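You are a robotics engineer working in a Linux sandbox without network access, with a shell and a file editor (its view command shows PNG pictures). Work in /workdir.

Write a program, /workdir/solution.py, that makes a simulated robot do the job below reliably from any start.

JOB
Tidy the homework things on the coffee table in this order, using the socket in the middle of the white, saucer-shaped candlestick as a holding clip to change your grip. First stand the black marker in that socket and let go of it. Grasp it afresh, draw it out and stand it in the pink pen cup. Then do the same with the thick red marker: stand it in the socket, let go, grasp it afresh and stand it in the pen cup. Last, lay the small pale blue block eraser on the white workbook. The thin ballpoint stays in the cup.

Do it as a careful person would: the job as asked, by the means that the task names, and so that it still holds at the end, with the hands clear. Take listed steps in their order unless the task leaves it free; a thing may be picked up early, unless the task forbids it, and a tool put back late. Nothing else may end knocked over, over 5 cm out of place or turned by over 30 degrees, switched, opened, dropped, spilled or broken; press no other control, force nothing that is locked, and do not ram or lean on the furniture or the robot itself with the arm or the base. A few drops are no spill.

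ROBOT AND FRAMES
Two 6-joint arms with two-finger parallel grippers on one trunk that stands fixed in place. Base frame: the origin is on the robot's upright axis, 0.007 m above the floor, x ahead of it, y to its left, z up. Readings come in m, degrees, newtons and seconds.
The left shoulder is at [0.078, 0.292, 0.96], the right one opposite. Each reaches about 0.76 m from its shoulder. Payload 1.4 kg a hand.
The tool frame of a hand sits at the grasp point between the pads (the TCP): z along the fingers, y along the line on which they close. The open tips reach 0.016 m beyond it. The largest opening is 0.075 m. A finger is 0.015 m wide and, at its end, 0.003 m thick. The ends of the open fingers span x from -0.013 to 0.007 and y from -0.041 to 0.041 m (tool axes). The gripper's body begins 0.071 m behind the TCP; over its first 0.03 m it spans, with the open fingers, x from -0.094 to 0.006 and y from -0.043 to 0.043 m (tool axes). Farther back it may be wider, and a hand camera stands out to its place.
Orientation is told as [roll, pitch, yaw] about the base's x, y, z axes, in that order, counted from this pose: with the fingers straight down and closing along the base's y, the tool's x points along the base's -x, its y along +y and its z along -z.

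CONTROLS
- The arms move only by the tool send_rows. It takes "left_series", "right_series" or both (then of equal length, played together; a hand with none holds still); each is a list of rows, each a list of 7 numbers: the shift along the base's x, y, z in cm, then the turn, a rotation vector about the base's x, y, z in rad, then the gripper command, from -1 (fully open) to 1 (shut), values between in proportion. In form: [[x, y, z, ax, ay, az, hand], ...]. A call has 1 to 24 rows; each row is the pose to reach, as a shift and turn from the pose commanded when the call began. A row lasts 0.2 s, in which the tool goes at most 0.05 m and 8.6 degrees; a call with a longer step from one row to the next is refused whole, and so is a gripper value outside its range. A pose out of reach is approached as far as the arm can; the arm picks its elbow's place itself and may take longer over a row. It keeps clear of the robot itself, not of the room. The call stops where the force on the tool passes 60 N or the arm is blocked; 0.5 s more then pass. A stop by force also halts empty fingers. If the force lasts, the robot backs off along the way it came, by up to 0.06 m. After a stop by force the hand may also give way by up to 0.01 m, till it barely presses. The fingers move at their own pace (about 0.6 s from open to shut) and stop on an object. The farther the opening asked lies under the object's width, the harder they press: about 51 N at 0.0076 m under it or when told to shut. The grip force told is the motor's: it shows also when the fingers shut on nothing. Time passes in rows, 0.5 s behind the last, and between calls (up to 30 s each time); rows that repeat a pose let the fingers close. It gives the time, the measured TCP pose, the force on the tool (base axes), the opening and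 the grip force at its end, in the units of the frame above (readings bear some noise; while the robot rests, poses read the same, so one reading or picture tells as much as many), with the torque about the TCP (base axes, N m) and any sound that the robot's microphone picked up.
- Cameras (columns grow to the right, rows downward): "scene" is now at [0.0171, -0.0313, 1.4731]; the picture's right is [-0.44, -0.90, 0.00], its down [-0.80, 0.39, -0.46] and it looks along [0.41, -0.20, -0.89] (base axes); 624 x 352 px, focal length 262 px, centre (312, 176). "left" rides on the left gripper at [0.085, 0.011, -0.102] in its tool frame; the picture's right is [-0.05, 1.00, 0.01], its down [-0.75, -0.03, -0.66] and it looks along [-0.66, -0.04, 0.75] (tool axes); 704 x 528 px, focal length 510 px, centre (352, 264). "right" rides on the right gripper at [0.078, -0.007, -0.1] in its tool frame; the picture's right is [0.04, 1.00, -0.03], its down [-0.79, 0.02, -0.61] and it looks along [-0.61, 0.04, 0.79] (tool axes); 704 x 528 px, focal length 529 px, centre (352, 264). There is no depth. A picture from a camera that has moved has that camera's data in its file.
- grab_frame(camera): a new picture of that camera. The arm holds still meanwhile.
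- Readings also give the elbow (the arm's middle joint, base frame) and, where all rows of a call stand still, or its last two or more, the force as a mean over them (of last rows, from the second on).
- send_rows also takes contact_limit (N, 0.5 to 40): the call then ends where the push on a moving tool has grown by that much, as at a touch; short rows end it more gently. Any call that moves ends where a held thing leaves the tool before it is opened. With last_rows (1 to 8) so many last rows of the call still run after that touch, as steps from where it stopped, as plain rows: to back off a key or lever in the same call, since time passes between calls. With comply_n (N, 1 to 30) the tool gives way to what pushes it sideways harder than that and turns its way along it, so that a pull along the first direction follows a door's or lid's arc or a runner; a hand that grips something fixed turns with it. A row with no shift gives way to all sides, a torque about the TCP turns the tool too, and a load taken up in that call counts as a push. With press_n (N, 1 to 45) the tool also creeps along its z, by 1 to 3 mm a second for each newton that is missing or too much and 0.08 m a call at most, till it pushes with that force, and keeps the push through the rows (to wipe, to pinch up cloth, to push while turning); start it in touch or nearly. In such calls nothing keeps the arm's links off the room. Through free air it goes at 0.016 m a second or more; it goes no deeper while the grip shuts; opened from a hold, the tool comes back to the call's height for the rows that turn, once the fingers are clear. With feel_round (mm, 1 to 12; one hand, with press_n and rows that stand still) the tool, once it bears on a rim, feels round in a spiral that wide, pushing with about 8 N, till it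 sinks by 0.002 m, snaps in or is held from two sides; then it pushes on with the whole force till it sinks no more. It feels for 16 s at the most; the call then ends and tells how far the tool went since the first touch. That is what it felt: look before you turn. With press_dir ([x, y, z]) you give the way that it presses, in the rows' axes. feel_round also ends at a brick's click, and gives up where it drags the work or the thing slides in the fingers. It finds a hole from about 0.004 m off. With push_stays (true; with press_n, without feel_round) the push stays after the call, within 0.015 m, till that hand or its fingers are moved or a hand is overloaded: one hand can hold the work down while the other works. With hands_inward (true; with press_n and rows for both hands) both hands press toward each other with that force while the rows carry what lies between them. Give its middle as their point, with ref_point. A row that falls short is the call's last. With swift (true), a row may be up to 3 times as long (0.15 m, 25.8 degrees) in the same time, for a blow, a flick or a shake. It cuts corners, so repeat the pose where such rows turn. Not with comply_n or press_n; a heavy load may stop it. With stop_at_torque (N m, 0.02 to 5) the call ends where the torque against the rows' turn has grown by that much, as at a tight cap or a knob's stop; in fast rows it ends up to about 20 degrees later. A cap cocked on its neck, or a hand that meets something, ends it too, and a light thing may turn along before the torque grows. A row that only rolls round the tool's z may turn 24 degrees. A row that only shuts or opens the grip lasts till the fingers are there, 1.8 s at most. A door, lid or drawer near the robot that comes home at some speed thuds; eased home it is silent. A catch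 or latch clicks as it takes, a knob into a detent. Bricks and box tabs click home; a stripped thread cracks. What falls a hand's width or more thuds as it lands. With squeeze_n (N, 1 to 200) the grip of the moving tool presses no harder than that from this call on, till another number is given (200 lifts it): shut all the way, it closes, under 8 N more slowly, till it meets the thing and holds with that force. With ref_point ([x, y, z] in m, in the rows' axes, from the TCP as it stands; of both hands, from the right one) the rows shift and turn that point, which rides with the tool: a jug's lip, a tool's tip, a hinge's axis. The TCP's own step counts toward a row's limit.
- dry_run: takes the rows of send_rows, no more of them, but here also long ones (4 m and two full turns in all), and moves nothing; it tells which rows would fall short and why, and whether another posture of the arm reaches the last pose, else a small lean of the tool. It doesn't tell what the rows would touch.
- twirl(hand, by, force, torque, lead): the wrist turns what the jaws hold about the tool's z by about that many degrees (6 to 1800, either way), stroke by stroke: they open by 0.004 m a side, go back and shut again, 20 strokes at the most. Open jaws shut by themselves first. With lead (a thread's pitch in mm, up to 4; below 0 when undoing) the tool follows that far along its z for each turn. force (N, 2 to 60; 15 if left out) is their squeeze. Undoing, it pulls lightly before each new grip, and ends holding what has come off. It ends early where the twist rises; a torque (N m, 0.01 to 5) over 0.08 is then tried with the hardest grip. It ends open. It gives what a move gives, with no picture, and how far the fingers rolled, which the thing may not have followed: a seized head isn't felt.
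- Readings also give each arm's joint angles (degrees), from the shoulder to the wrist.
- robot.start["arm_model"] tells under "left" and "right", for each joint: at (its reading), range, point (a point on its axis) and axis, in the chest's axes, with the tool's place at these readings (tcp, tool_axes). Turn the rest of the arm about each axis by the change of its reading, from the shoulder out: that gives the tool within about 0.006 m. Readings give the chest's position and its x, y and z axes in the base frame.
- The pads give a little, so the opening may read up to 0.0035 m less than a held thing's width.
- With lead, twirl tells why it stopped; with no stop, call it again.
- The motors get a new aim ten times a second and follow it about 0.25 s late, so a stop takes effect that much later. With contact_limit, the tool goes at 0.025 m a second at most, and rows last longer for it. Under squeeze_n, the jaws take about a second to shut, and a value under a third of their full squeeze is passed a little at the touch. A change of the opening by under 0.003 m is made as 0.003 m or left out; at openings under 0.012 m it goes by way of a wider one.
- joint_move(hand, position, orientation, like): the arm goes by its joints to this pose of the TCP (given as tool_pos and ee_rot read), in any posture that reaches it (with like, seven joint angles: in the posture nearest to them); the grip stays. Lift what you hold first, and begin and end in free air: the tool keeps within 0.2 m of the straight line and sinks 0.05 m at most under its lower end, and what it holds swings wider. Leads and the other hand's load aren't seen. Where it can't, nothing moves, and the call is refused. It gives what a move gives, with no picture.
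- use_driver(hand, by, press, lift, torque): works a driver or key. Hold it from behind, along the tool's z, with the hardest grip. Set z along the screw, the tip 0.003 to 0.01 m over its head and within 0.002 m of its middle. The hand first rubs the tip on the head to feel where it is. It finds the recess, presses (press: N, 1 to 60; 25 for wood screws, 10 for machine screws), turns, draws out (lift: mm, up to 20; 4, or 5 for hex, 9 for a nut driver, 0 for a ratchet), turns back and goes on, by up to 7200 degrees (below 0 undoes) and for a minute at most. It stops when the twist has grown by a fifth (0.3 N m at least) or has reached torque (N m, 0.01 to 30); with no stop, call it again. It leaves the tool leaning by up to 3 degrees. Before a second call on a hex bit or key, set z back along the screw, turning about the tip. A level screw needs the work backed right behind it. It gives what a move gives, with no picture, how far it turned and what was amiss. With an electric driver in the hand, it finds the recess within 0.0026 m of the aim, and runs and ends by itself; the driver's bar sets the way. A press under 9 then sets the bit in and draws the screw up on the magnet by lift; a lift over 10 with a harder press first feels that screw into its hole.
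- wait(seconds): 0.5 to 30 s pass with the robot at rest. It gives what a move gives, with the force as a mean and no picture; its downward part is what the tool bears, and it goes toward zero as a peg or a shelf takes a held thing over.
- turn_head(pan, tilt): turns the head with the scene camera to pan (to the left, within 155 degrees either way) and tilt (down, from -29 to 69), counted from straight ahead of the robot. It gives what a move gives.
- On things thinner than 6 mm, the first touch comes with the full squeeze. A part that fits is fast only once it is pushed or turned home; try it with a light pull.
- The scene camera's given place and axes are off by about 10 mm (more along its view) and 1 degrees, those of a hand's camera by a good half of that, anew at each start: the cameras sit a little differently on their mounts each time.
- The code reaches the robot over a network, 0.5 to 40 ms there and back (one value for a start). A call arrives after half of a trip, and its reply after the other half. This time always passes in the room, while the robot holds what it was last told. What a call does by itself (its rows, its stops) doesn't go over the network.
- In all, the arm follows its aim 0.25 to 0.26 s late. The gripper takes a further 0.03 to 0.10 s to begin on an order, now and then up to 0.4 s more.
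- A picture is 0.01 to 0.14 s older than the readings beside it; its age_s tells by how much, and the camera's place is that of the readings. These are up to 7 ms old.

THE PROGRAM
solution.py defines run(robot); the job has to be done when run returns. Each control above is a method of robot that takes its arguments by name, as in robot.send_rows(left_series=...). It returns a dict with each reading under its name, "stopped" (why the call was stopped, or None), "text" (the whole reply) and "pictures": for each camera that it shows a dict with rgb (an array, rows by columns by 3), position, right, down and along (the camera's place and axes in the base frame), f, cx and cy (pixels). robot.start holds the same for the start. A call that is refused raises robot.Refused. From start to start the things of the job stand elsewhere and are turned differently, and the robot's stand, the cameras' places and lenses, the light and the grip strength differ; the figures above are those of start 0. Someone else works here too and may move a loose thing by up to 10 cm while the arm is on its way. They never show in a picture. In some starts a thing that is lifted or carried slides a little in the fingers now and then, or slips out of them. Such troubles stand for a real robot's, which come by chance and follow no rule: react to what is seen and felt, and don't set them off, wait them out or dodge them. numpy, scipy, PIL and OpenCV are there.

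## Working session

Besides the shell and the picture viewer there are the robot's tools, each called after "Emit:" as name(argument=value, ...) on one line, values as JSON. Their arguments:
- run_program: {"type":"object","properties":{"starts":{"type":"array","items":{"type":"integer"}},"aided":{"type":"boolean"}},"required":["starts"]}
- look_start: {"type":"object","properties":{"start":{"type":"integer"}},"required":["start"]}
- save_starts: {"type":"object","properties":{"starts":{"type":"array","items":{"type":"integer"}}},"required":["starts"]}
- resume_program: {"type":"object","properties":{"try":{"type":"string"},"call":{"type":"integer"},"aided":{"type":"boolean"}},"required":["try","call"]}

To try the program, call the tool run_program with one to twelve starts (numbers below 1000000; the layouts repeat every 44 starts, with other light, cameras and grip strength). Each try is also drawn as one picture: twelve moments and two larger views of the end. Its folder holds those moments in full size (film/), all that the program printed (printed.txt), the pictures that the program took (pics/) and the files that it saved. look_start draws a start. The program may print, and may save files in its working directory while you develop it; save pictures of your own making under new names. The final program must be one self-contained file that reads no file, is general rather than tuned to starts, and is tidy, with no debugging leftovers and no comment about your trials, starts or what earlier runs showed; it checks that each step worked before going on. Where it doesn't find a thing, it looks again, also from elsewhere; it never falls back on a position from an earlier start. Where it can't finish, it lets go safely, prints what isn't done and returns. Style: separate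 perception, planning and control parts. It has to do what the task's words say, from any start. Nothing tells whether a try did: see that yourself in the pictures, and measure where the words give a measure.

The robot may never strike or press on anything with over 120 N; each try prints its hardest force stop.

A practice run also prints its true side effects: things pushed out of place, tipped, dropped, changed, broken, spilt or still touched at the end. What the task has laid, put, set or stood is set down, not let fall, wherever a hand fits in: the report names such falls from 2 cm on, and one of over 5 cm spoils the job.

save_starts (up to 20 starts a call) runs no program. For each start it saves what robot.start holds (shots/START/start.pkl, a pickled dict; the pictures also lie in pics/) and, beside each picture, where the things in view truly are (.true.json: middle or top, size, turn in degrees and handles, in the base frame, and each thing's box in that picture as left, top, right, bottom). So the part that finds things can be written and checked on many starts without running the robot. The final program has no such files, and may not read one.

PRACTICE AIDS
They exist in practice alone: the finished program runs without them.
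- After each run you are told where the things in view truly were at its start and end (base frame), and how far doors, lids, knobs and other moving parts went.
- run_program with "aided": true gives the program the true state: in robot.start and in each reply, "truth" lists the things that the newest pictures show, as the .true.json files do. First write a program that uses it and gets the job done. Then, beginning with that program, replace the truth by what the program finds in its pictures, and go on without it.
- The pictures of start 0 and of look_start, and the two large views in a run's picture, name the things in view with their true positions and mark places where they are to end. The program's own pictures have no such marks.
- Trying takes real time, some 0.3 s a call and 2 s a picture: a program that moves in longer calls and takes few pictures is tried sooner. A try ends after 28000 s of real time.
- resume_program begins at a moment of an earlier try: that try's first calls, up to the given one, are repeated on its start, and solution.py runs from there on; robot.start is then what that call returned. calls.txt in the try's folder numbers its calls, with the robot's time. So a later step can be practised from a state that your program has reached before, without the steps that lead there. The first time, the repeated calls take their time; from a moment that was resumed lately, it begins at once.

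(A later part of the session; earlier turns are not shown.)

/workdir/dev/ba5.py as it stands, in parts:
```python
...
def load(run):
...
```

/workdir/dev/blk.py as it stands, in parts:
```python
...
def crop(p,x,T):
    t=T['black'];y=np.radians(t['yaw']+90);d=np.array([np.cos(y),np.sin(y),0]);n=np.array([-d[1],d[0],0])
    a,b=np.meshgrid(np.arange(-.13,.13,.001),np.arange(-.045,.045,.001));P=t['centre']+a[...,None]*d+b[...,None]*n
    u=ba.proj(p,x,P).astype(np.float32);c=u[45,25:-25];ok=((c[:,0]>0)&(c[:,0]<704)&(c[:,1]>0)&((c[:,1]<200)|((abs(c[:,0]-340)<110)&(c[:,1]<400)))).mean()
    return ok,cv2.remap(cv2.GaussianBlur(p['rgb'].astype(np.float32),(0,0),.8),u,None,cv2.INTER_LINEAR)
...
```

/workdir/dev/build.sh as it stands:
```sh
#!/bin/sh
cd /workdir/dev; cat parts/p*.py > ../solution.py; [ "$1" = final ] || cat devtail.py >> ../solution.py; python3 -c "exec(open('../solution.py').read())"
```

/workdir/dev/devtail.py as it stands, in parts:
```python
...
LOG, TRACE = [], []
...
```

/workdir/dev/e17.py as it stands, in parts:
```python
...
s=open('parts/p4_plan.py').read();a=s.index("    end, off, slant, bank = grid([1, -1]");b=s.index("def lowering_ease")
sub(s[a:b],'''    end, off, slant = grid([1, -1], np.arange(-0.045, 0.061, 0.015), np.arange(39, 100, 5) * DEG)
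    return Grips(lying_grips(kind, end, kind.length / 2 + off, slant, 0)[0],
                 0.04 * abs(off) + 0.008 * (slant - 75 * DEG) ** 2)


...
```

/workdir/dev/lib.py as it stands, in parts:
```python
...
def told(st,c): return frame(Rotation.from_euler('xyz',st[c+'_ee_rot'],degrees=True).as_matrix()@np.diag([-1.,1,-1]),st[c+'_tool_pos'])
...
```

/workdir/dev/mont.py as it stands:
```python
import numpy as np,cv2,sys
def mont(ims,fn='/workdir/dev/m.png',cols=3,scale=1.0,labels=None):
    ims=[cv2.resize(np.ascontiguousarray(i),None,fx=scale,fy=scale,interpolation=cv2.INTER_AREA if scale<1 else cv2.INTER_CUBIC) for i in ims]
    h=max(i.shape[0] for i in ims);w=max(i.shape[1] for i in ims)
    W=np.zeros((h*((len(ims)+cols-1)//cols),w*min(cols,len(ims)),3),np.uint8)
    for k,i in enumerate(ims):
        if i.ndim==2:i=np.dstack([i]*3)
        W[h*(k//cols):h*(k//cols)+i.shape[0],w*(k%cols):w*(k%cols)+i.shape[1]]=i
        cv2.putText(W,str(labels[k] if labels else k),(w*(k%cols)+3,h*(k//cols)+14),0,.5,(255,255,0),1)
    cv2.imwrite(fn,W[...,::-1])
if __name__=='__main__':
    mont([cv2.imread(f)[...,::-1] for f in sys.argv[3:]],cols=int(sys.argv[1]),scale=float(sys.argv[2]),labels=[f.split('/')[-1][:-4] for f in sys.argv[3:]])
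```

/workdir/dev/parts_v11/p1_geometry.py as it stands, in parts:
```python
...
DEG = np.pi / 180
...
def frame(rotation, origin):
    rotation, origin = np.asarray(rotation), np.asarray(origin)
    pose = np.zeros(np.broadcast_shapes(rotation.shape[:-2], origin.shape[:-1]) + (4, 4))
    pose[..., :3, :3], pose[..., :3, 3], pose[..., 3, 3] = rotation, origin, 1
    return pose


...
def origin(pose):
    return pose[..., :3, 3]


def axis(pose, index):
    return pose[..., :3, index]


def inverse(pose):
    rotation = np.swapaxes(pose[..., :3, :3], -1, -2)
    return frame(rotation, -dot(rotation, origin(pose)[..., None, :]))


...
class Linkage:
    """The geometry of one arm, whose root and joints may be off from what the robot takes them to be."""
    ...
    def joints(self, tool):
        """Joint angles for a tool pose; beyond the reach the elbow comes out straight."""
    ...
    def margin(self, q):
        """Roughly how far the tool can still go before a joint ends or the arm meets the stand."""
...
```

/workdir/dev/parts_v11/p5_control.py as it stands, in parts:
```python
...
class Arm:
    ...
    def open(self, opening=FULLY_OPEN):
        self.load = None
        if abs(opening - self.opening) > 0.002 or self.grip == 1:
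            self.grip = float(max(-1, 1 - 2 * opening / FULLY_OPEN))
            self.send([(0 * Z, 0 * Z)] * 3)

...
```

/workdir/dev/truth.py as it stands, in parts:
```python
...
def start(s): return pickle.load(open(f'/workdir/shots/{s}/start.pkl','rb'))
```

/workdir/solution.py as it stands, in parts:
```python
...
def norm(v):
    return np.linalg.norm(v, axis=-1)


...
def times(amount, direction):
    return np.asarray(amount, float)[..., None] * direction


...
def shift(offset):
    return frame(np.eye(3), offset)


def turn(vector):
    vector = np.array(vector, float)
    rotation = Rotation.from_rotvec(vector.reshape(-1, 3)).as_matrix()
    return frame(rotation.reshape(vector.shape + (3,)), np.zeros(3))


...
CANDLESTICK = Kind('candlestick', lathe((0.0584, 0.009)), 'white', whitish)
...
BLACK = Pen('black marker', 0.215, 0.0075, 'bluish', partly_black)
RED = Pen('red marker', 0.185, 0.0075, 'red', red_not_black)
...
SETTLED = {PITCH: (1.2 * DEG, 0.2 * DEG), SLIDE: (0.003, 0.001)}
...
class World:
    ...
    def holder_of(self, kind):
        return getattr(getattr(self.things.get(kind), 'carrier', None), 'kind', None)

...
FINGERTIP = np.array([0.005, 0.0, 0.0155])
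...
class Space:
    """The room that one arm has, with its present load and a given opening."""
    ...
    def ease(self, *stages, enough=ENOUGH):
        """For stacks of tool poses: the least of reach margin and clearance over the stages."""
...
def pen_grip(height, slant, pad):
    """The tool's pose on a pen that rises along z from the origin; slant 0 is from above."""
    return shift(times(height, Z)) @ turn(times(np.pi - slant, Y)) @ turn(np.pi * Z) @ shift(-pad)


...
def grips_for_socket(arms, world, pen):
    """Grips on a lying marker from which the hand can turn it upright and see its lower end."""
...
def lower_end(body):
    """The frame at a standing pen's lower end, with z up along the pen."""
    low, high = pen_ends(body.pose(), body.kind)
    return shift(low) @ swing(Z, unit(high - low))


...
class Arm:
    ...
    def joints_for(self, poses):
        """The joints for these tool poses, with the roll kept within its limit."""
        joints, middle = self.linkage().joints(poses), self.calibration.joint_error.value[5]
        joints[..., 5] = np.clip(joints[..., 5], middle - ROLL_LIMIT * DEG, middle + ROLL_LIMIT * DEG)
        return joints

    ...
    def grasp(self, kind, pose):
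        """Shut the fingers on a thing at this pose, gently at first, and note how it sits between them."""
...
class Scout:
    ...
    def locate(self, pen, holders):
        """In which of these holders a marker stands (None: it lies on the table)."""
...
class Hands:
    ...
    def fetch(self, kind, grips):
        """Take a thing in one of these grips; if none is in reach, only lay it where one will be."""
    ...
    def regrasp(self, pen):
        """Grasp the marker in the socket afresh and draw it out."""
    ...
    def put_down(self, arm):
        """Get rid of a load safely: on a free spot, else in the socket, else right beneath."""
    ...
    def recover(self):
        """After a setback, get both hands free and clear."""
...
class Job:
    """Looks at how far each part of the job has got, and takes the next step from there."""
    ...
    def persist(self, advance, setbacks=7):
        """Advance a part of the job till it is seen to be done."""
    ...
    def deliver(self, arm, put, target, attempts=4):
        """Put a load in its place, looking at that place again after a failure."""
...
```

View /workdir/dev/m0.png

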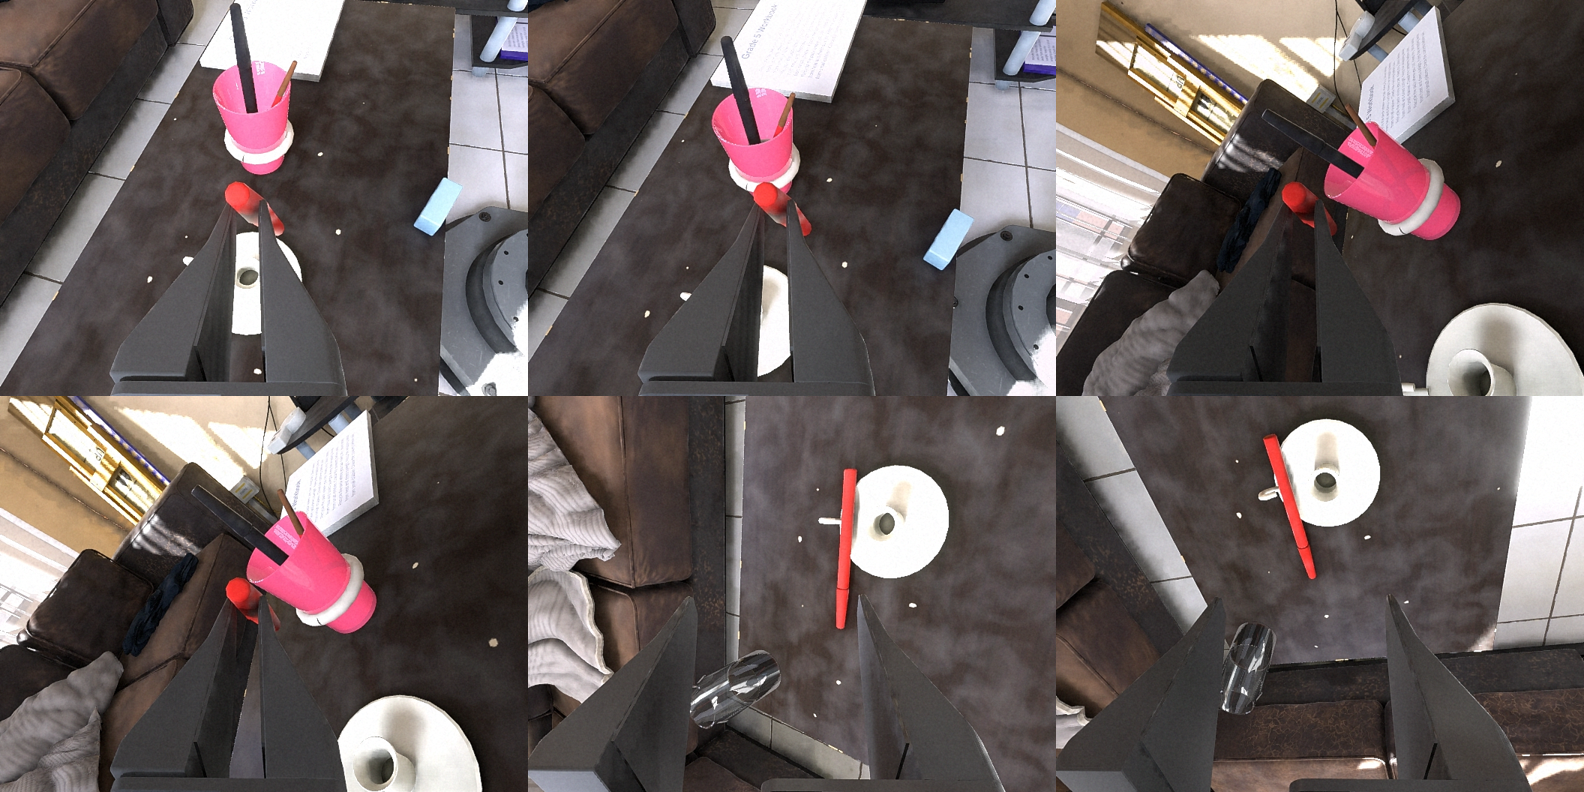

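View /workdir/dev/m1.png

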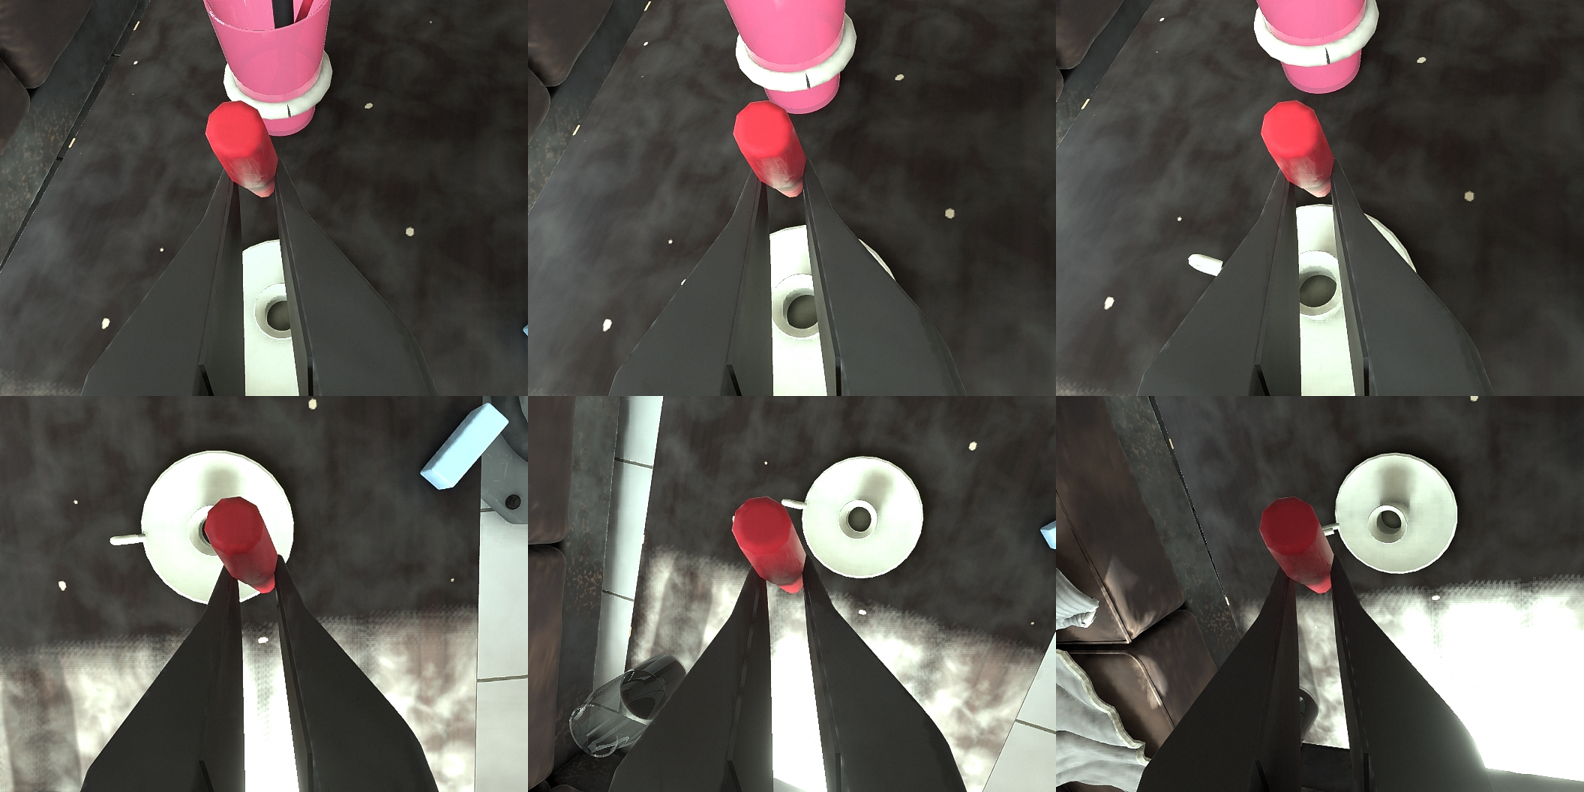

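```bash
cd /workdir/dev && cat > qs.py <<'E'
"""qs.py RUN a b : joints at the hand pictures of a run without a log"""
from lib import *
import json
d='/workdir/runs/%s_start%s'%tuple(sys.argv[1].split('_'));st=pickle.load(open('/workdir/shots/%s/start.pkl'%sys.argv[1].split('_')[1],'rb'))
def cam(f):
    j=json.load(open(f));u,_,vt=np.linalg.svd(np.transpose([j['right'],j['down'],j['along']]));return frame(u@vt,j['position'])
for f in sorted(glob.glob(d+'/pics/*.json')):
    n,c=os.path.basename(f)[:-5].split('_')
    if c=='scene' or not int(sys.argv[2])<=int(n)<=int(sys.argv[3]): continue
    T=cam(f)@inverse(inverse(told(st,c))@cam(f'{d}/pics/000_{c}.json'));K=Linkage(c);q=K.joints(T)
    print(n,c,'q',q/DEG,'margin %.1f'%(1000*K.margin(q)),'tcp',origin(T)*1000,'z',axis(T,2)*100,'x',axis(T,0)*100)
E
```

```text
(no output)
```

Emit:
save_starts(starts=[5042,5026])

```text
shots/5042: start.pkl, pics/000_scene.true.json, pics/000_right.true.json, pics/000_left.true.json
shots/5026: start.pkl, pics/000_scene.true.json, pics/000_right.true.json, pics/000_left.true.json
```

```bash
cd /workdir/dev && python3 qs.py 047_5042 79 101; python3 qs.py 047_5042 252 303; echo; python3 qs.py 047_5026 86 100; python3 qs.py 047_5026 185 246
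```

```text
079 left q [-50.7 105.2  47.5   4.5  12.4 -48.4] margin 23.6 tcp [352.6 -51.4 430.5] z [ 40.6 -15.5 -90.1] x [-91.3  -3.7 -40.5]
087 left q [ 11.   86.1  60.1  32.7 -64.2 -95.2] margin 41.3 tcp [513.7 216.4 661.3] z [ 18.  -88.2 -43.5] x [ 15.7 -41.   89.8]
089 left q [  9.8  94.3  39.1  43.6 -64.2 -97. ] margin 27.7 tcp [559.1 215.2 660.1] z [ 17.6 -88.4 -43.4] x [ 14.7 -41.2  89.9]
091 left q [   5.9   82.7   74.3   12.6  -64.2 -105. ] margin 24.1 tcp [486.  174.7 657.3] z [ 17.  -88.8 -42.8] x [ 14.  -40.8  90.2]
094 left q [   4.8   87.8   57.6   21.6  -64.3 -107. ] margin 19.9 tcp [536.3 171.2 660. ] z [ 17.2 -89.  -42.2] x [ 12.5 -40.5  90.6]
097 left q [   4.1   95.1   51.    19.4  -63.7 -108.6] margin 16.5 tcp [535.9 166.  624.3] z [ 17.5 -88.7 -42.8] x [ 12.6 -41.2  90.3]
101 left q [   5.2  100.4   44.4   21.4  -64.7 -107.2] margin 19.6 tcp [536.  174.4 605. ] z [ 18.3 -89.1 -41.5] x [ 11.9 -39.9  90.9]
252 left q [-53.9  92.8  57.6  11.8   9.2 -53.1] margin 54.2 tcp [323.  -74.9 487.8] z [ 30.7 -15.  -94. ] x [-95.2  -3.5 -30.6]
263 left q [-53.7 106.7  40.1  15.3   9.5 -52.5] margin 9.4 tcp [326.5 -74.8 432.5] z [ 31.2 -14.6 -93.9] x [-95.   -2.9 -31.1]
270 left q [   9.6   92.9   46.5   30.4  -68.6 -101. ] margin 29.8 tcp [554.4 210.7 663.6] z [ 21.9 -90.7 -35.9] x [  8.7 -34.8  93.3]
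272 left q [ 10.9  86.   64.9  24.9 -68.9 -94.7] margin 29.0 tcp [501.2 210.9 665.7] z [ 20.2 -91.1 -35.9] x [  8.2 -34.9  93.3]
274 left q [   5.1   83.1   78.5    0.9  -68.3 -109.1] margin 15.4 tcp [478.2 166.9 664.4] z [ 19.4 -91.6 -35.2] x [  8.  -34.3  93.6]
276 left q [   6.3   97.2   64.7  -48.9  -85.3 -116.9] margin -13.8 tcp [488.8 177.3 686.5] z [ 18.4 -98.2  -3.2] x [-62.9 -14.3  76.4]
279 left q [   3.6  117.3   35.9  -43.3  -83.2 -110.5] margin -8.3 tcp [493.3 156.7 610.6] z [ 17.3 -98.4  -4. ] x [-74.7 -15.8  64.5]
283 left q [   4.7  117.9   33.2  -30.6  -84.2 -107.3] margin -11.1 tcp [496.2 165.3 601.9] z [ 16.7 -98.5  -5.1] x [-65.7 -15.   73.9]
303 left q [  2.1  62.1  99.3 -11.2 -26.8 -90.4] margin 54.6 tcp [499.1 202.1 669. ] z [ 46.1 -43.4 -77.4] x [-18.4 -90.   39.4]

086 left q [   1.8   79.5   60.7   22.3  -53.9 -106.6] margin 20.8 tcp [559.4 156.4 687.1] z [ 20.3 -80.2 -56.1] x [  5.6 -56.3  82.5]
088 left q [   2.    90.6   34.8   37.   -54.5 -105.7] margin 21.7 tcp [607.3 159.5 684.9] z [ 20.4 -80.7 -55.4] x [  4.2 -55.8  82.9]
090 left q [  -2.9   98.7   17.6   39.6  -53.4 -114. ] margin 4.0 tcp [632.5 113.9 687. ] z [ 20.4 -81.4 -54.5] x [  4.4 -54.8  83.5]
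093 left q [  -3.3   87.4   42.8   26.4  -51.5 -113.1] margin 7.1 tcp [600.2 113.2 682.1] z [ 20.2 -79.5 -57.2] x [  4.2 -57.6  81.6]
096 left q [  -4.    92.    42.9   21.   -51.4 -114.6] margin 4.0 tcp [587.1 107.6 646.9] z [ 20.  -79.7 -57. ] x [  4.9 -57.2  81.8]
100 left q [  -3.    96.1   38.5   22.7  -51.7 -112.7] margin 7.9 tcp [584.6 116.3 627.3] z [ 19.7 -79.7 -57.1] x [  4.7 -57.4  81.7]
185 left q [-56.9  88.8  58.5   5.4  24.8 -44.1] margin 45.7 tcp [368.4 -97.  527.4] z [ 57.8 -12.  -80.7] x [-80.5   7.8 -58.8]
196 left q [-57.1 102.9  42.3   7.5  25.3 -44.6] margin 9.1 tcp [368.7 -98.2 468.1] z [ 58.3 -11.6 -80.4] x [-80.2   7.1 -59.3]
203 left q [   1.9   81.7   59.1   22.5  -53.6 -106.5] margin 21.0 tcp [557.7 157.3 673.8] z [ 19.8 -79.9 -56.8] x [  6.7 -56.7  82.1]
205 left q [   1.9   93.3   31.1   37.8  -54.4 -105.7] margin 16.9 tcp [609.7 158.8 676.1] z [ 20.5 -80.6 -55.5] x [  3.8 -56.   82.8]
207 left q [  -3.7   78.3   70.5    6.7  -52.5 -114.6] margin 3.9 tcp [534.1 112.8 674.8] z [ 20.  -80.8 -55.4] x [  4.5 -55.7  82.9]
210 left q [  -2.9   98.1   41.9    8.8  -61.1 -116.7] margin -0.5 tcp [574.2 109.6 637.8] z [ 20.7 -88.7 -41.3] x [ -4.3 -43.   90.2]
213 left q [  -3.5  109.3   26.9   10.5  -61.4 -116.3] margin 0.4 tcp [574.6 103.6 602. ] z [ 21.  -89.2 -40. ] x [ -8.8 -42.5  90.1]
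216 left q [  -2.3  116.    15.7   16.5  -62.2 -116.5] margin 0.1 tcp [576.5 113.7 587.4] z [ 21.  -89.4 -39.7] x [ -5.5 -41.6  90.8]
222 left q [ -6.2  87.3  32.   57.4 -27.4 -87.3] margin 18.0 tcp [557.8 129.7 647.8] z [  0.2 -46.4 -88.6] x [-16.9 -87.3  45.7]
224 left q [ -3.  106.9  13.6  97.2 -69.2 -42.3] margin 1.6 tcp [450.6 113.3 691.9] z [-26.5 -92.2 -28.1] x [-21.4 -22.8  95. ]
228 left q [  -9.3   56.7   75.5   21.3  -20.1 -109.9] margin 13.8 tcp [574.7 118.8 748.6] z [ 35.8 -40.6 -84.1] x [  1.7 -89.8  44.1]
231 left q [ -3.2 107.3  13.9  97.  -69.3 -43.5] margin 1.8 tcp [448.1 111.7 688.3] z [-27.  -92.2 -27.7] x [-18.4 -23.3  95.5]
233 left q [ -2.9 103.9  17.   97.1 -66.1 -39.4] margin 3.7 tcp [445.8 116.9 696.8] z [-29.6 -90.  -31.9] x [-26.4 -24.4  93.3]
235 left q [  1.  105.1  18.4  97.1 -65.3 -36.2] margin 4.7 tcp [442.9 144.6 684.3] z [-25.6 -91.3 -31.7] x [-25.9 -25.1  93.3]
237 left q [ -3.3 104.3  15.9  96.9 -69.8 -44.2] margin 3.0 tcp [456.5 110.2 704.9] z [-26.1 -92.5 -27.5] x [-19.  -23.   95.5]
241 left q [-19.3  55.1  78.7  19.2 -10.1 -91.2] margin 53.1 tcp [530.1  58.6 731.8] z [ 36.3 -31.2 -87.8] x [-38.3 -90.9  16.5]
244 left q [ -3.3 107.3  11.6  97.5 -69.6 -43.2] margin 0.7 tcp [455.4 110.8 695.2] z [-26.  -92.4 -28. ] x [-21.9 -22.7  94.9]
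246 left q [  0.9 105.4  17.5  97.3 -68.3 -37.7] margin 4.0 tcp [450.9 141.9 691. ] z [-22.4 -93.3 -28.3] x [-23.3 -23.   94.5]
```

```bash
cd /workdir/dev && python3 - <<'E'
from PIL import Image,ImageDraw
rows=[('047_start5042',[79,87,101,263,270,274]),('047_start5026',[86,196,203,205,207,210])]
im=Image.new('RGB',(6*300,2*450));D=ImageDraw.Draw(im)
for j,(r,ns) in enumerate(rows):
    for i,n in enumerate(ns):
        im.paste(Image.open(f'/workdir/runs/{r}/pics/{n:03d}_left.png').crop((240,110,440,410)).resize((300,450),Image.LANCZOS).point(lambda v:255*(v/255)**.7),(i*300,j*450));D.text((i*300+2,j*450+2),f'{r} {n}',fill='yellow')
im.save('m.png')
E
```

```text
(no output)
```

View /workdir/dev/m.png

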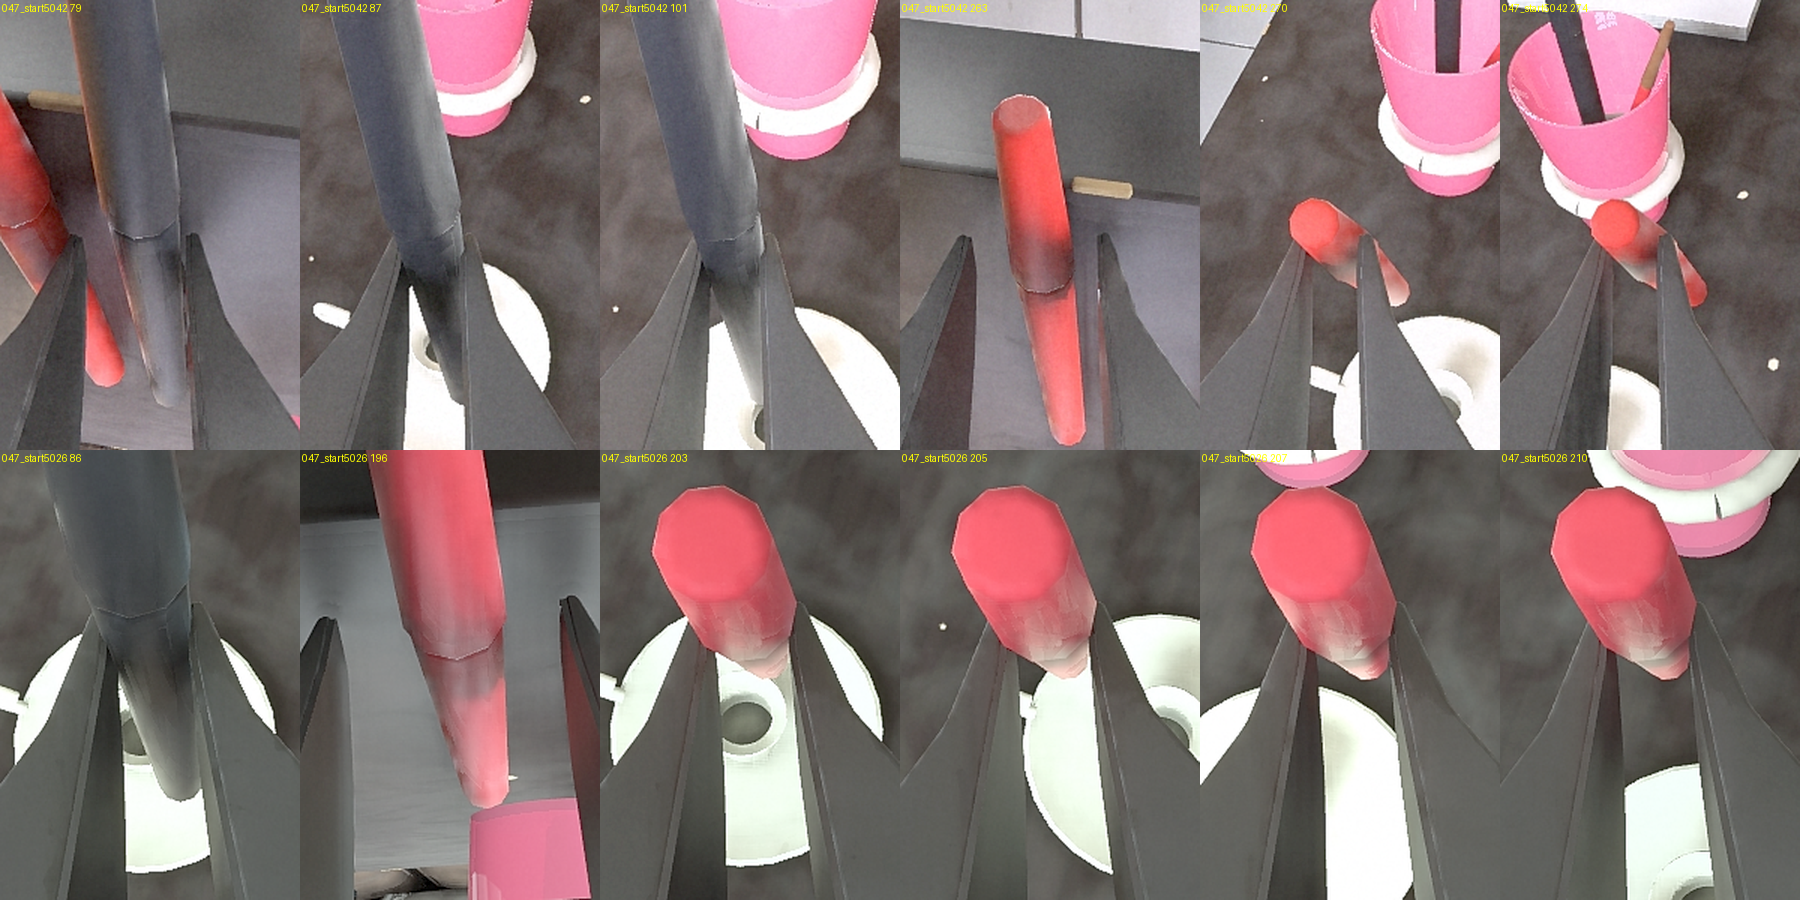

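```bash
cd /workdir/dev && sed -n 1,58p parts/p2b_pens.py; sed -n 8,82p parts/p2_fit.py; cat t_mh3.py; ls data | wc -l; cat dump.py
```

```text
# ======================================================================================
# Perception, 3: pens. They are glossy and mirror their surroundings, so they are known by
# their edges alone, whichever side is lighter: both flanks, both ends and the cap's groove.
# ======================================================================================

def facing_pose(body, view):
    """A pen's pose in the camera's axes, spun so that its x points toward the camera."""
    pose = inverse(view.camera()) @ body.pose(view)
    middle, along = origin(pose), axis(pose, 2)
    front = unit(times(dot(middle, along), along) - middle)
    return frame(np.stack([front, np.cross(along, front), along], -1), middle)


def broadside(facing):
    """How much a view of a pen counts: nothing from its end, fully from a little aside."""
    return np.clip(-6 * dot(unit(origin(facing)), axis(facing, 0)) - 0.3, 0, 1)


def pen_contrast(body, views):
    """How a pen stands out from both its sides: a rough measure that bears a few millimetres' error."""
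    z, y = grid(np.linspace(-0.4, 0.45, 10) * body.kind.length, np.array([-1.5, -0.5, 0.5, 1.5]) * body.kind.radius)
    total = 0
    for view in views:
        facing = facing_pose(body, view)
        pixels = view.pixels(place(facing, times(y, Y) + times(z, Z))).reshape(-1, 10, 4, 2)
        left, inner, right = norm(np.diff(sample(view.colours()[0], pixels), axis=2)).T
        contrast = np.maximum(np.minimum(left, right) - 0.3 * inner, 0) * view.shows(pixels.mean(2)).T
        total = total + (0.5 + 0.5 * broadside(facing)) * np.sqrt(saturate(contrast / 4).mean(0))
    return total


def pen_edges(body, view):
    """How clearly the picture shows each piece of the flanks, and each of the three marks."""
    facing = facing_pose(body, view)
    middle, along = origin(facing), axis(facing, 2)
    way = unit(view.pixels(middle + 0.001 * along) - view.pixels(middle))[..., None, None, :]
    marks = body.kind.marks
    hidden_face = marks[:, :1, 2] * (dot(middle, along)[..., None, None] + marks[:, :1, 2]) > 0
    marks = np.where((hidden_face | [[False], [True], [False]])[..., None], marks, marks * [-1, 1, 1])

    def clearness(groups, normal, play):
        points = place(facing[..., None, :, :], groups)
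        pixels = view.pixels(points)
        shown = view.shows(pixels)
        share = (shown / np.maximum(shown.sum(-1, keepdims=True), 5)).astype(np.float32)[..., None, :]
        play = np.clip(0.00045 * view.focal / points[..., 2:].mean(-2, keepdims=True), play, 2.2)
        best = 0
        for step, weight in ((-play, 0.75), (0, 1), (play, 0.75)):
            slopes = [share @ sample(s, pixels + step * normal) for s in view.colours()[1]]
            slope = np.stack(slopes, -1)[..., 0, :, :]
            across, aslant = norm(dot(slope, normal)), norm(dot(slope, normal[..., ::-1] * [1, -1]))
            best = np.maximum(best, weight * (across - aslant))
        return np.where(shown.mean(-1) > 0.35, saturate(best / 1.5), np.nan)

    return clearness(body.kind.flanks, way[..., ::-1] * [1, -1], 0.9), clearness(marks, way, 1.5)

    """Numbers that are estimated, with a prior belief that they are near zero."""

    def __init__(self, *sigma):
        self.sigma = np.maximum(sigma, 1e-7)
        self.value = np.zeros(len(sigma))


def lathe(*profile):
    """Corner points of a convex solid of revolution about z, from (radius, height) pairs."""
    ring = heading(np.linspace(0, 2 * np.pi, 36, endpoint=False))
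    return np.vstack([radius * ring + height * Z for radius, height in profile])


def block(length, width, height):
    return np.array(list(itertools.product((-.5, .5), (-.5, .5), (0, 1)))) * [length, width, height]


class Kind:
    """What a thing looks like: its convex shape, the cue that shows its edge, its colour test."""

    def __init__(self, name, corners, cue, colour, size_sigma=(0.005, 0.005), yaw_step=180):
        self.name, self.corners, self.cue, self.colour = name, corners, cue, colour
        self.size = Unknown(*size_sigma)
        self.size_axes = [0, 1, 2] if len(size_sigma) == 3 else [0, 0, 1]
        self.yaws = np.arange(0, 180, yaw_step) * DEG
        self.rest = np.eye(4)

    def sized(self, points):
        return points * (1 + self.size.value[..., None, self.size_axes])

    def extent(self):
        return np.ptp(self.sized(self.corners), axis=0)


class Pen(Kind):
    """A pen's z runs from its middle to its cap; at rest it lies along x."""

    def __init__(self, name, length, radius, cue, colour):
        stations, radii = np.array([-0.5, 0.22, 0.5]) * length, np.array([0.92, 1, 0.62]) * radius
        super().__init__(name, lathe(*zip(radii, stations)), cue, colour, (0.03, 0.003), yaw_step=1.5)
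        self.length, self.radius = length, radius
        self.rest = shift(radius * Z) @ turn(np.pi / 2 * Y)
        z = np.linspace(-0.485, 0.485, 40).reshape(4, 1, 10) * length
        y = np.where(z < stations[1], 0.93 * radius, np.interp(z, stations, radii)) * [[1], [-1]]
        self.flanks = (times(y, Y) + times(z, Z)).reshape(8, 10, 3)
        arc = heading(np.linspace(-40, 40, 7) * DEG)
        self.marks = radii[:, None, None] * arc + times(stations, Z)[:, None]


def whitish(r, g, b):
    return np.min([r, g, b], 0) > np.maximum(45, 0.6 * np.max([r, g, b], 0))


def reddish(r, g, b):
    return r > 1.15 * g + 10


def pale_blue(r, g, b):
    """Blue, or washed out by the sun."""
    return (b > 50) & (b > 0.98 * r) & (g > 0.98 * r) | (np.min([r, g, b], 0) > 175)


def partly_black(r, g, b):
    """For rows of pixels across a pen, which mirrors other colours on most of its width."""
    return ((r < 1.15 * g + 8) & (b < 1.4 * g + 8) & (g < 170)).any(-1)


def red_not_black(r, g, b):
    return reddish(r, g, b).any(-1) & ~partly_black(r, g, b)


def any_colour(r, g, b):
    return r >= 0


from lib import *
from t_mh import views_of
from t_mh2 import episodes
for E in episodes(sys.argv[1]):
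    V,k=views_of(E);H=E[0]['prior'][0];out=[]
    for n in(1,2,3,len(V)):
        b=measure_held(Held(k,H),V[:n]);e=b.error.value;out.append((b.score,b.end_clearness,e[2]*1e3,e[4]/DEG))
    S=np.array([(o['hole'].position()-origin(o['things']['candlestick'][0]))[:2]*1e3 if o['hole'] else [np.nan]*2 for o in E])
    A=np.array(out);odd=abs(A[:,2]).max()>6 or abs(A[:,3]).max()>2
    print(E[0]['run'][1:3]+'_'+E[0]['run'][9:],k.name[0],E[0]['i'],*['%.2f e%.1f %.0f %.1f|'%o for o in out]*int(odd),*['%.0f,%.0f'%tuple(s) if s[0]==s[0] else '-' for s in S])
117
"""dump.py RUNS: store each hand view with beliefs as plain data -> data/RUN.pkl"""
from replay import *
os.makedirs('data',exist_ok=True)
for r in sys.argv[1:]:
    out=[];pre={}
    def on_view(G,J,F,v):
        if not hasattr(v,'calibration'): return
        a=J.arms[v.calibration.nominal.side]
        if not hasattr(G['Arm'],'_p'):
            A=G['Arm'];A._p=1;f=A.grasp
            def g(s,*x,**k): r=f(s,*x,**k);pre[s.side]=s.load.local(),F.i;return r
            A.grasp=g
        out.append(dict(i=F.i,v=v,done=v.calibration.done,T=dict(F.T),side=a.side,q=v.joints,prior=a.load and pre[a.side],load=a.load and (a.load.kind.name,a.load.local()),things={k.name:(b.pose(),b.carrier is J.world.table) for k,b in J.world.things.items()},cam=v.camera(),tool=v.tool(),h=J.world.table.height()))
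        if v.calibration.done:
            for o in out:
                if not o['done']: o.update(done=True,cam=o['v'].camera(),tool=o['v'].tool(),h=out[-1]['h'],things=out[-1]['things'],cal=True)
    G,J,F,V=replay(r,on_view)
    for o in out:
        v=o.pop('v');o.update(file=v.file,f=v.focal,opening=v.opening,run=os.path.basename(F.d))
    pickle.dump(out,open('data/'+os.path.basename(F.d)+'.pkl','wb'))
```

```bash
cd /workdir/dev; md5sum ../solution.py; cat t_mh.py | head -12; head -12 t_mh2.py; cat take.py; ls data | sed 's/_start.*//' | uniq -c | tr '\n' ' '
```

```text
38f90ccc16ee35ef8c4f711c0db4ae08  ../solution.py
from lib import *
def episodes(pat):
    cur=[]
    for o in data(pat):
        ok=o['load'] and o['load'][0]!='eraser' and 'candlestick' in o['things']
        if ok:
            k=KN[o['load'][0].split()[0]];e=pen_ends(o['tool']@o['load'][1],k)[0]-origin(o['things']['candlestick'][0]);ok=norm(e*LEVEL)<.04 and e[2]<.13
        if ok and (not cur or (cur[-1]['run']==o['run'] and cur[-1]['prior'][1]==o['prior'][1])): cur.append(o)
        else:
            if len(cur)>=3: yield cur[:3]
            cur=[o] if ok else []
def views_of(E):
from lib import *
from t_mh import views_of
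def episodes(pat):
    cur=[];seen=set()
    for o in data(pat):
        ok=o['load'] and o['load'][0]!='eraser' and 'candlestick' in o['things']
        if ok:
            k=KN[o['load'][0].split()[0]];P=o['tool']@o['load'][1];e=pen_ends(P,k)[0]-origin(o['things']['candlestick'][0]);ok=norm(e*LEVEL)<.07 and e[2]<.13 and P[2,2]>.9
        if ok and (not cur or (cur[-1]['run']==o['run'] and cur[-1]['prior'][1]==o['prior'][1])): cur.append(o)
        else:
            if len(cur)>=3 and (cur[0]['run'],cur[0]['prior'][1]) not in seen: seen.add((cur[0]['run'],cur[0]['prior'][1]));yield cur[:6 if cur[0]['run']>'023' else 3]
            cur=[o] if ok else []
"""take.py NNN: views.pkl -> data/"""
import sys,glob,pickle,os,truth as tr
for d in [d for d in glob.glob(f'/workdir/runs/{sys.argv[1]}*') if os.path.exists(d+'/views.pkl')]:
    L=pickle.load(open(d+'/log.pkl','rb'));V=pickle.load(open(d+'/views.pkl','rb'));P=sorted(glob.glob(d+'/pics/*.png'),key=lambda f:int(f.split('/')[-1].split('_')[0]))[2:];T={};j=0
    for o in V:
        while j<=o['i']: tr.parse(L[j][2].get('truth',[]),T);j+=1
        o.update(T=dict(T),fresh=list(tr.parse(L[o['i']][2].get('truth',[]))),file=P[o['npic']],run=os.path.basename(d))
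    pickle.dump(V,open('/workdir/dev/data/'+os.path.basename(d)+'.pkl','wb'))
      1 010       3 011       6 012       4 013       8 014      12 016      12 018      12 019      12 020      12 022      11 023      11 024      11 025       2 037 
```

```bash
cd /workdir/dev && cat > inj4.py <<'E'

_R = np.random.default_rng()
def plan_regrasp(arms, world, pen):
    slants = np.array([_R.uniform(24, 50)]) * DEG
    pad = FINGERTIP - pen.radius * (times(np.cos(slants), X) + times(np.sin(slants), Z)) - 0.002 * Z
    upright = pen_grip(pen.length - _R.uniform(0.045, 0.09) + 0 * slants, slants, pad)
    grips = turn(times(np.arange(0, 360, 10) * DEG, Z)) @ upright[:, None]
    foot = lower_end(world.things[pen]); options = []
    for arm in arms.values():
        now = Space(arm, world, 0.045, without=[pen]).ease(foot @ grips, foot @ grips @ shift(-0.06 * Z), shift(origin(foot) + 0.06 * Z) @ grips)
        merits = now - 0.0005 * norm(arm.joints_for(foot @ grips)[..., 4:]) - 0.002 * (not arm.calibration.done)
        options.append((merits.max(), arm, grips.reshape(-1, 4, 4)[merits.argmax()]))
    return max(options, key=lambda option: option[0])
IN_THE_FINGERS = SETTLED
def _cycle(s):
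    s.persist(s.scout.survey); s.persist(s.look_over_table)
    for pen in (BLACK, RED):
        for n in range(6):
            try:
                if s.scout.locate(pen, [CANDLESTICK, None]) is CANDLESTICK: arm = s.hands.regrasp(pen)
                else: arm = s.hands.fetch(pen, grips_for_socket(s.arms, s.world, pen))
                if arm and n == 5: s.hands.put_down(arm)
                elif arm: s.deliver(arm, s.hands.stand_in_socket, CANDLESTICK)
            except Setback as e:
                TRACE.append('SETBACK %s' % e); s.hands.recover()
        if s.world.holder_of(pen) is CANDLESTICK: break
Job.run = _cycle
E
./build.sh && cat inj4.py >> ../solution.py && python3 -c "exec(open('../solution.py').read())" && echo built
```

```text
built
```

Emit:
run_program(starts=[4702,4792,4838,4883,5035,5046], aided=true)

```text
start 4702: the program ran to its end; ended at 489 s after 348 calls; force stops 0; side effects: none; picture: runs/049_start4702/film.png
truly, at the start (base frame, m): marker middle [0.273, 0.122, 0.449], turned -85.0 degrees; white candlestick top [0.406, 0.411, 0.447], turned 5.0 degrees; marker middle [0.263, 0.19, 0.449], turned -85.0 degrees; eraser middle [0.301, 0.33, 0.454], turned 116.0 degrees; workbook middle [0.553, 0.031, 0.449], turned -76.0 degrees; ballpoint pen middle [0.458, 0.255, 0.528], turned -86.0 degrees; pen cup middle [0.439, 0.253, 0.504], turned -85.0 degrees; enamel candlestick middle [0.418, 0.412, 0.459], turned 5.0 degrees; coffee table middle [0.425, 0.272, 0.22], turned -87.0 degrees; glass middle [0.563, 0.669, 0.507], turned -85.0 degrees
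truly, at the end (base frame, m): marker middle [0.396, 0.423, 0.554], turned 14.0 degrees; white candlestick top [0.401, 0.419, 0.447], turned 5.0 degrees; marker middle [0.263, 0.19, 0.449], turned -85.0 degrees; eraser middle [0.301, 0.33, 0.454], turned 116.0 degrees; workbook middle [0.553, 0.031, 0.449], turned -76.0 degrees; enamel candlestick middle [0.414, 0.42, 0.459], turned 5.0 degrees; ballpoint pen middle [0.458, 0.255, 0.528], turned -86.0 degrees; pen cup middle [0.439, 0.253, 0.504], turned -85.0 degrees; glass middle [0.563, 0.669, 0.507], turned -85.0 degrees; coffee table middle [0.425, 0.272, 0.22], turned -87.0 degrees

start 4792: the program ran to its end; ended at 508 s after 329 calls; force stops 0; side effects: none; picture: runs/049_start4792/film.png
truly, at the start (base frame, m): marker middle [0.27, -0.009, 0.442], turned -94.0 degrees; white candlestick top [0.429, 0.208, 0.44], turned -4.0 degrees; marker middle [0.265, -0.033, 0.442], turned -94.0 degrees; eraser middle [0.331, 0.048, 0.447], turned -88.0 degrees; workbook middle [0.398, -0.291, 0.441], turned 1.0 degrees; ballpoint pen middle [0.457, 0.046, 0.521], turned -95.0 degrees; pen cup middle [0.437, 0.047, 0.497], turned -94.0 degrees; enamel candlestick middle [0.441, 0.207, 0.452], turned -4.0 degrees; coffee table middle [0.427, 0.067, 0.221], turned -96.0 degrees; glass middle [0.616, 0.425, 0.499], turned -94.0 degrees
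truly, at the end (base frame, m): marker middle [0.467, 0.236, 0.537], turned 104.0 degrees; white candlestick top [0.434, 0.207, 0.44], turned -3.0 degrees; marker middle [0.265, -0.036, 0.442], turned -94.0 degrees; eraser middle [0.331, 0.048, 0.447], turned -88.0 degrees; workbook middle [0.398, -0.291, 0.441], turned 1.0 degrees; ballpoint pen middle [0.458, 0.048, 0.521], turned -95.0 degrees; enamel candlestick middle [0.446, 0.206, 0.452], turned -3.0 degrees; pen cup middle [0.438, 0.049, 0.497], turned -94.0 degrees; glass middle [0.616, 0.425, 0.499], turned -94.0 degrees; coffee table middle [0.427, 0.067, 0.221], turned -96.0 degrees

start 4838: the program ran to its end; ended at 511 s after 337 calls; force stops 0; side effects: none; picture: runs/049_start4838/film.png
truly, at the start (base frame, m): marker middle [0.262, -0.211, 0.446], turned -94.0 degrees; white candlestick top [0.438, 0.055, 0.444], turned -4.0 degrees; marker middle [0.263, -0.142, 0.446], turned -94.0 degrees; eraser middle [0.367, -0.096, 0.451], turned -52.0 degrees; workbook middle [0.481, -0.451, 0.446], turned -35.0 degrees; ballpoint pen middle [0.463, -0.098, 0.525], turned -60.0 degrees; pen cup middle [0.447, -0.109, 0.501], turned -59.0 degrees; enamel candlestick middle [0.45, 0.054, 0.456], turned -4.0 degrees; coffee table middle [0.436, -0.085, 0.217], turned -96.0 degrees
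truly, at the end (base frame, m): marker middle [0.462, 0.06, 0.547], turned 146.0 degrees; marker middle [0.263, -0.142, 0.446], turned -94.0 degrees; eraser middle [0.367, -0.096, 0.451], turned -52.0 degrees; workbook middle [0.481, -0.451, 0.446], turned -35.0 degrees; ballpoint pen middle [0.463, -0.098, 0.525], turned -60.0 degrees; pen cup middle [0.447, -0.109, 0.501], turned -59.0 degrees; enamel candlestick middle [0.443, 0.06, 0.456], turned -4.0 degrees; coffee table middle [0.436, -0.085, 0.217], turned -96.0 degrees; glass middle [0.633, 0.288, 0.504], turned -94.0 degrees

start 4883: the program ran to its end; ended at 505 s after 343 calls; force stops 0; side effects: none; picture: runs/049_start4883/film.png
truly, at the start (base frame, m): marker middle [0.302, -0.089, 0.447], turned -88.0 degrees; white candlestick top [0.447, 0.194, 0.445], turned 2.0 degrees; marker middle [0.294, -0.02, 0.447], turned -88.0 degrees; eraser middle [0.294, 0.159, 0.453], turned 58.0 degrees; workbook middle [0.539, -0.294, 0.447], turned -74.0 degrees; ballpoint pen middle [0.469, 0.029, 0.526], turned 24.0 degrees; enamel candlestick middle [0.46, 0.195, 0.457], turned 2.0 degrees; pen cup middle [0.478, 0.012, 0.502], turned 24.0 degrees; coffee table middle [0.46, 0.055, 0.218], turned -90.0 degrees; glass middle [0.616, 0.446, 0.505], turned -88.0 degrees
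truly, at the end (base frame, m): marker middle [0.448, 0.193, 0.552], turned 99.0 degrees; white candlestick top [0.446, 0.194, 0.445], turned 2.0 degrees; marker middle [0.294, -0.02, 0.447], turned -88.0 degrees; eraser middle [0.294, 0.159, 0.453], turned 58.0 degrees; workbook middle [0.539, -0.294, 0.447], turned -74.0 degrees; ballpoint pen middle [0.469, 0.029, 0.526], turned 24.0 degrees; enamel candlestick middle [0.459, 0.195, 0.457], turned 2.0 degrees; pen cup middle [0.478, 0.012, 0.502], turned 24.0 degrees; glass middle [0.616, 0.446, 0.505], turned -88.0 degrees; coffee table middle [0.46, 0.055, 0.218], turned -90.0 degrees

start 5035: the program ran to its end; ended at 896 s after 614 calls; force stops 0; side effects: none; picture: runs/049_start5035/film.png
truly, at the start (base frame, m): marker middle [0.284, 0.012, 0.451], turned -89.0 degrees; white candlestick top [0.434, 0.292, 0.449], turned 1.0 degrees; marker middle [0.278, 0.08, 0.451], turned -89.0 degrees; eraser middle [0.268, 0.136, 0.456], turned -25.0 degrees; workbook middle [0.406, -0.169, 0.451], turned -159.0 degrees; ballpoint pen middle [0.477, 0.133, 0.531], turned -90.0 degrees; enamel candlestick middle [0.446, 0.292, 0.461], turned 1.0 degrees; pen cup middle [0.457, 0.132, 0.507], turned -89.0 degrees; coffee table middle [0.445, 0.152, 0.223], turned -91.0 degrees; glass middle [0.607, 0.539, 0.509], turned -89.0 degrees
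truly, at the end (base frame, m): white candlestick top [0.434, 0.291, 0.449], turned 0.0 degrees; marker middle [0.334, 0.106, 0.451], turned -39.0 degrees; eraser middle [0.296, 0.178, 0.456], turned -25.0 degrees; workbook middle [0.406, -0.169, 0.451], turned -159.0 degrees; pen cup middle [0.455, 0.131, 0.507], turned -88.0 degrees; coffee table middle [0.445, 0.152, 0.223], turned -91.0 degrees; enamel candlestick middle [0.446, 0.291, 0.461], turned 0.0 degrees

start 5046: the program ran to its end; ended at 1127 s after 933 calls; force stops 0; side effects: none; picture: runs/049_start5046/film.png
truly, at the start (base frame, m): marker middle [0.303, 0.041, 0.456], turned -95.0 degrees; white candlestick top [0.483, 0.306, 0.454], turned -5.0 degrees; marker middle [0.304, 0.111, 0.456], turned -95.0 degrees; eraser middle [0.322, 0.198, 0.461], turned -143.0 degrees; workbook middle [0.559, -0.122, 0.456], turned 90.0 degrees; ballpoint pen middle [0.509, 0.144, 0.535], turned -96.0 degrees; pen cup middle [0.49, 0.145, 0.511], turned -95.0 degrees; enamel candlestick middle [0.496, 0.305, 0.466], turned -5.0 degrees; coffee table middle [0.479, 0.166, 0.225], turned -96.0 degrees; glass middle [0.683, 0.539, 0.514], turned -95.0 degrees
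truly, at the end (base frame, m): marker middle [0.504, 0.063, 0.456], turned -81.0 degrees; white candlestick top [0.46, 0.296, 0.454], turned -10.0 degrees; marker middle [0.461, 0.294, 0.546], turned 52.0 degrees; eraser middle [0.322, 0.198, 0.461], turned -143.0 degrees; workbook middle [0.559, -0.122, 0.456], turned 90.0 degrees; ballpoint pen middle [0.509, 0.144, 0.535], turned -96.0 degrees; enamel candlestick middle [0.472, 0.293, 0.466], turned -10.0 degrees; pen cup middle [0.49, 0.145, 0.511], turned -95.0 degrees; coffee table middle [0.479, 0.166, 0.225], turned -96.0 degrees
```

```bash
cd /workdir/dev && cp final_v11.py ../solution.py && for n in 039 046 048; do python3 take.py $n; done; grep -c "grasp(" ../runs/048*/trace.txt; grep -h SETBACK ../runs/048*/trace.txt | sort | uniq -c; sed -n 12,24p t_mh.py
```

```text
def views_of(E):
    V=[]
    for o in E:
        W=world_of(o);v=Plain(o);k=KN[o['load'][0].split()[0]];v.hide(Outline(Held(k,o['load'][1]),v).pixels,3);o['hole']=W.detect_socket(v,W.things[CANDLESTICK],.016)
        v.hide_hand(margin=0)
        for edge in v.known_edges: cv2.polylines(v.free,[edge.round().astype(np.int32)],True,0,7)
        V.append(v)
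    return V,k
if __name__=='__main__':
  seen=set()
  for E in episodes(sys.argv[1]):
    if (E[0]['run'],E[0]['prior'][1]) in seen: continue
    seen.add((E[0]['run'],E[0]['prior'][1]));V,k=views_of(E);H=E[0]['prior'][0]grep: ../runs/048*/trace.txt: No such file or directory
grep: ../runs/048*/trace.txt: No such file or directory
```

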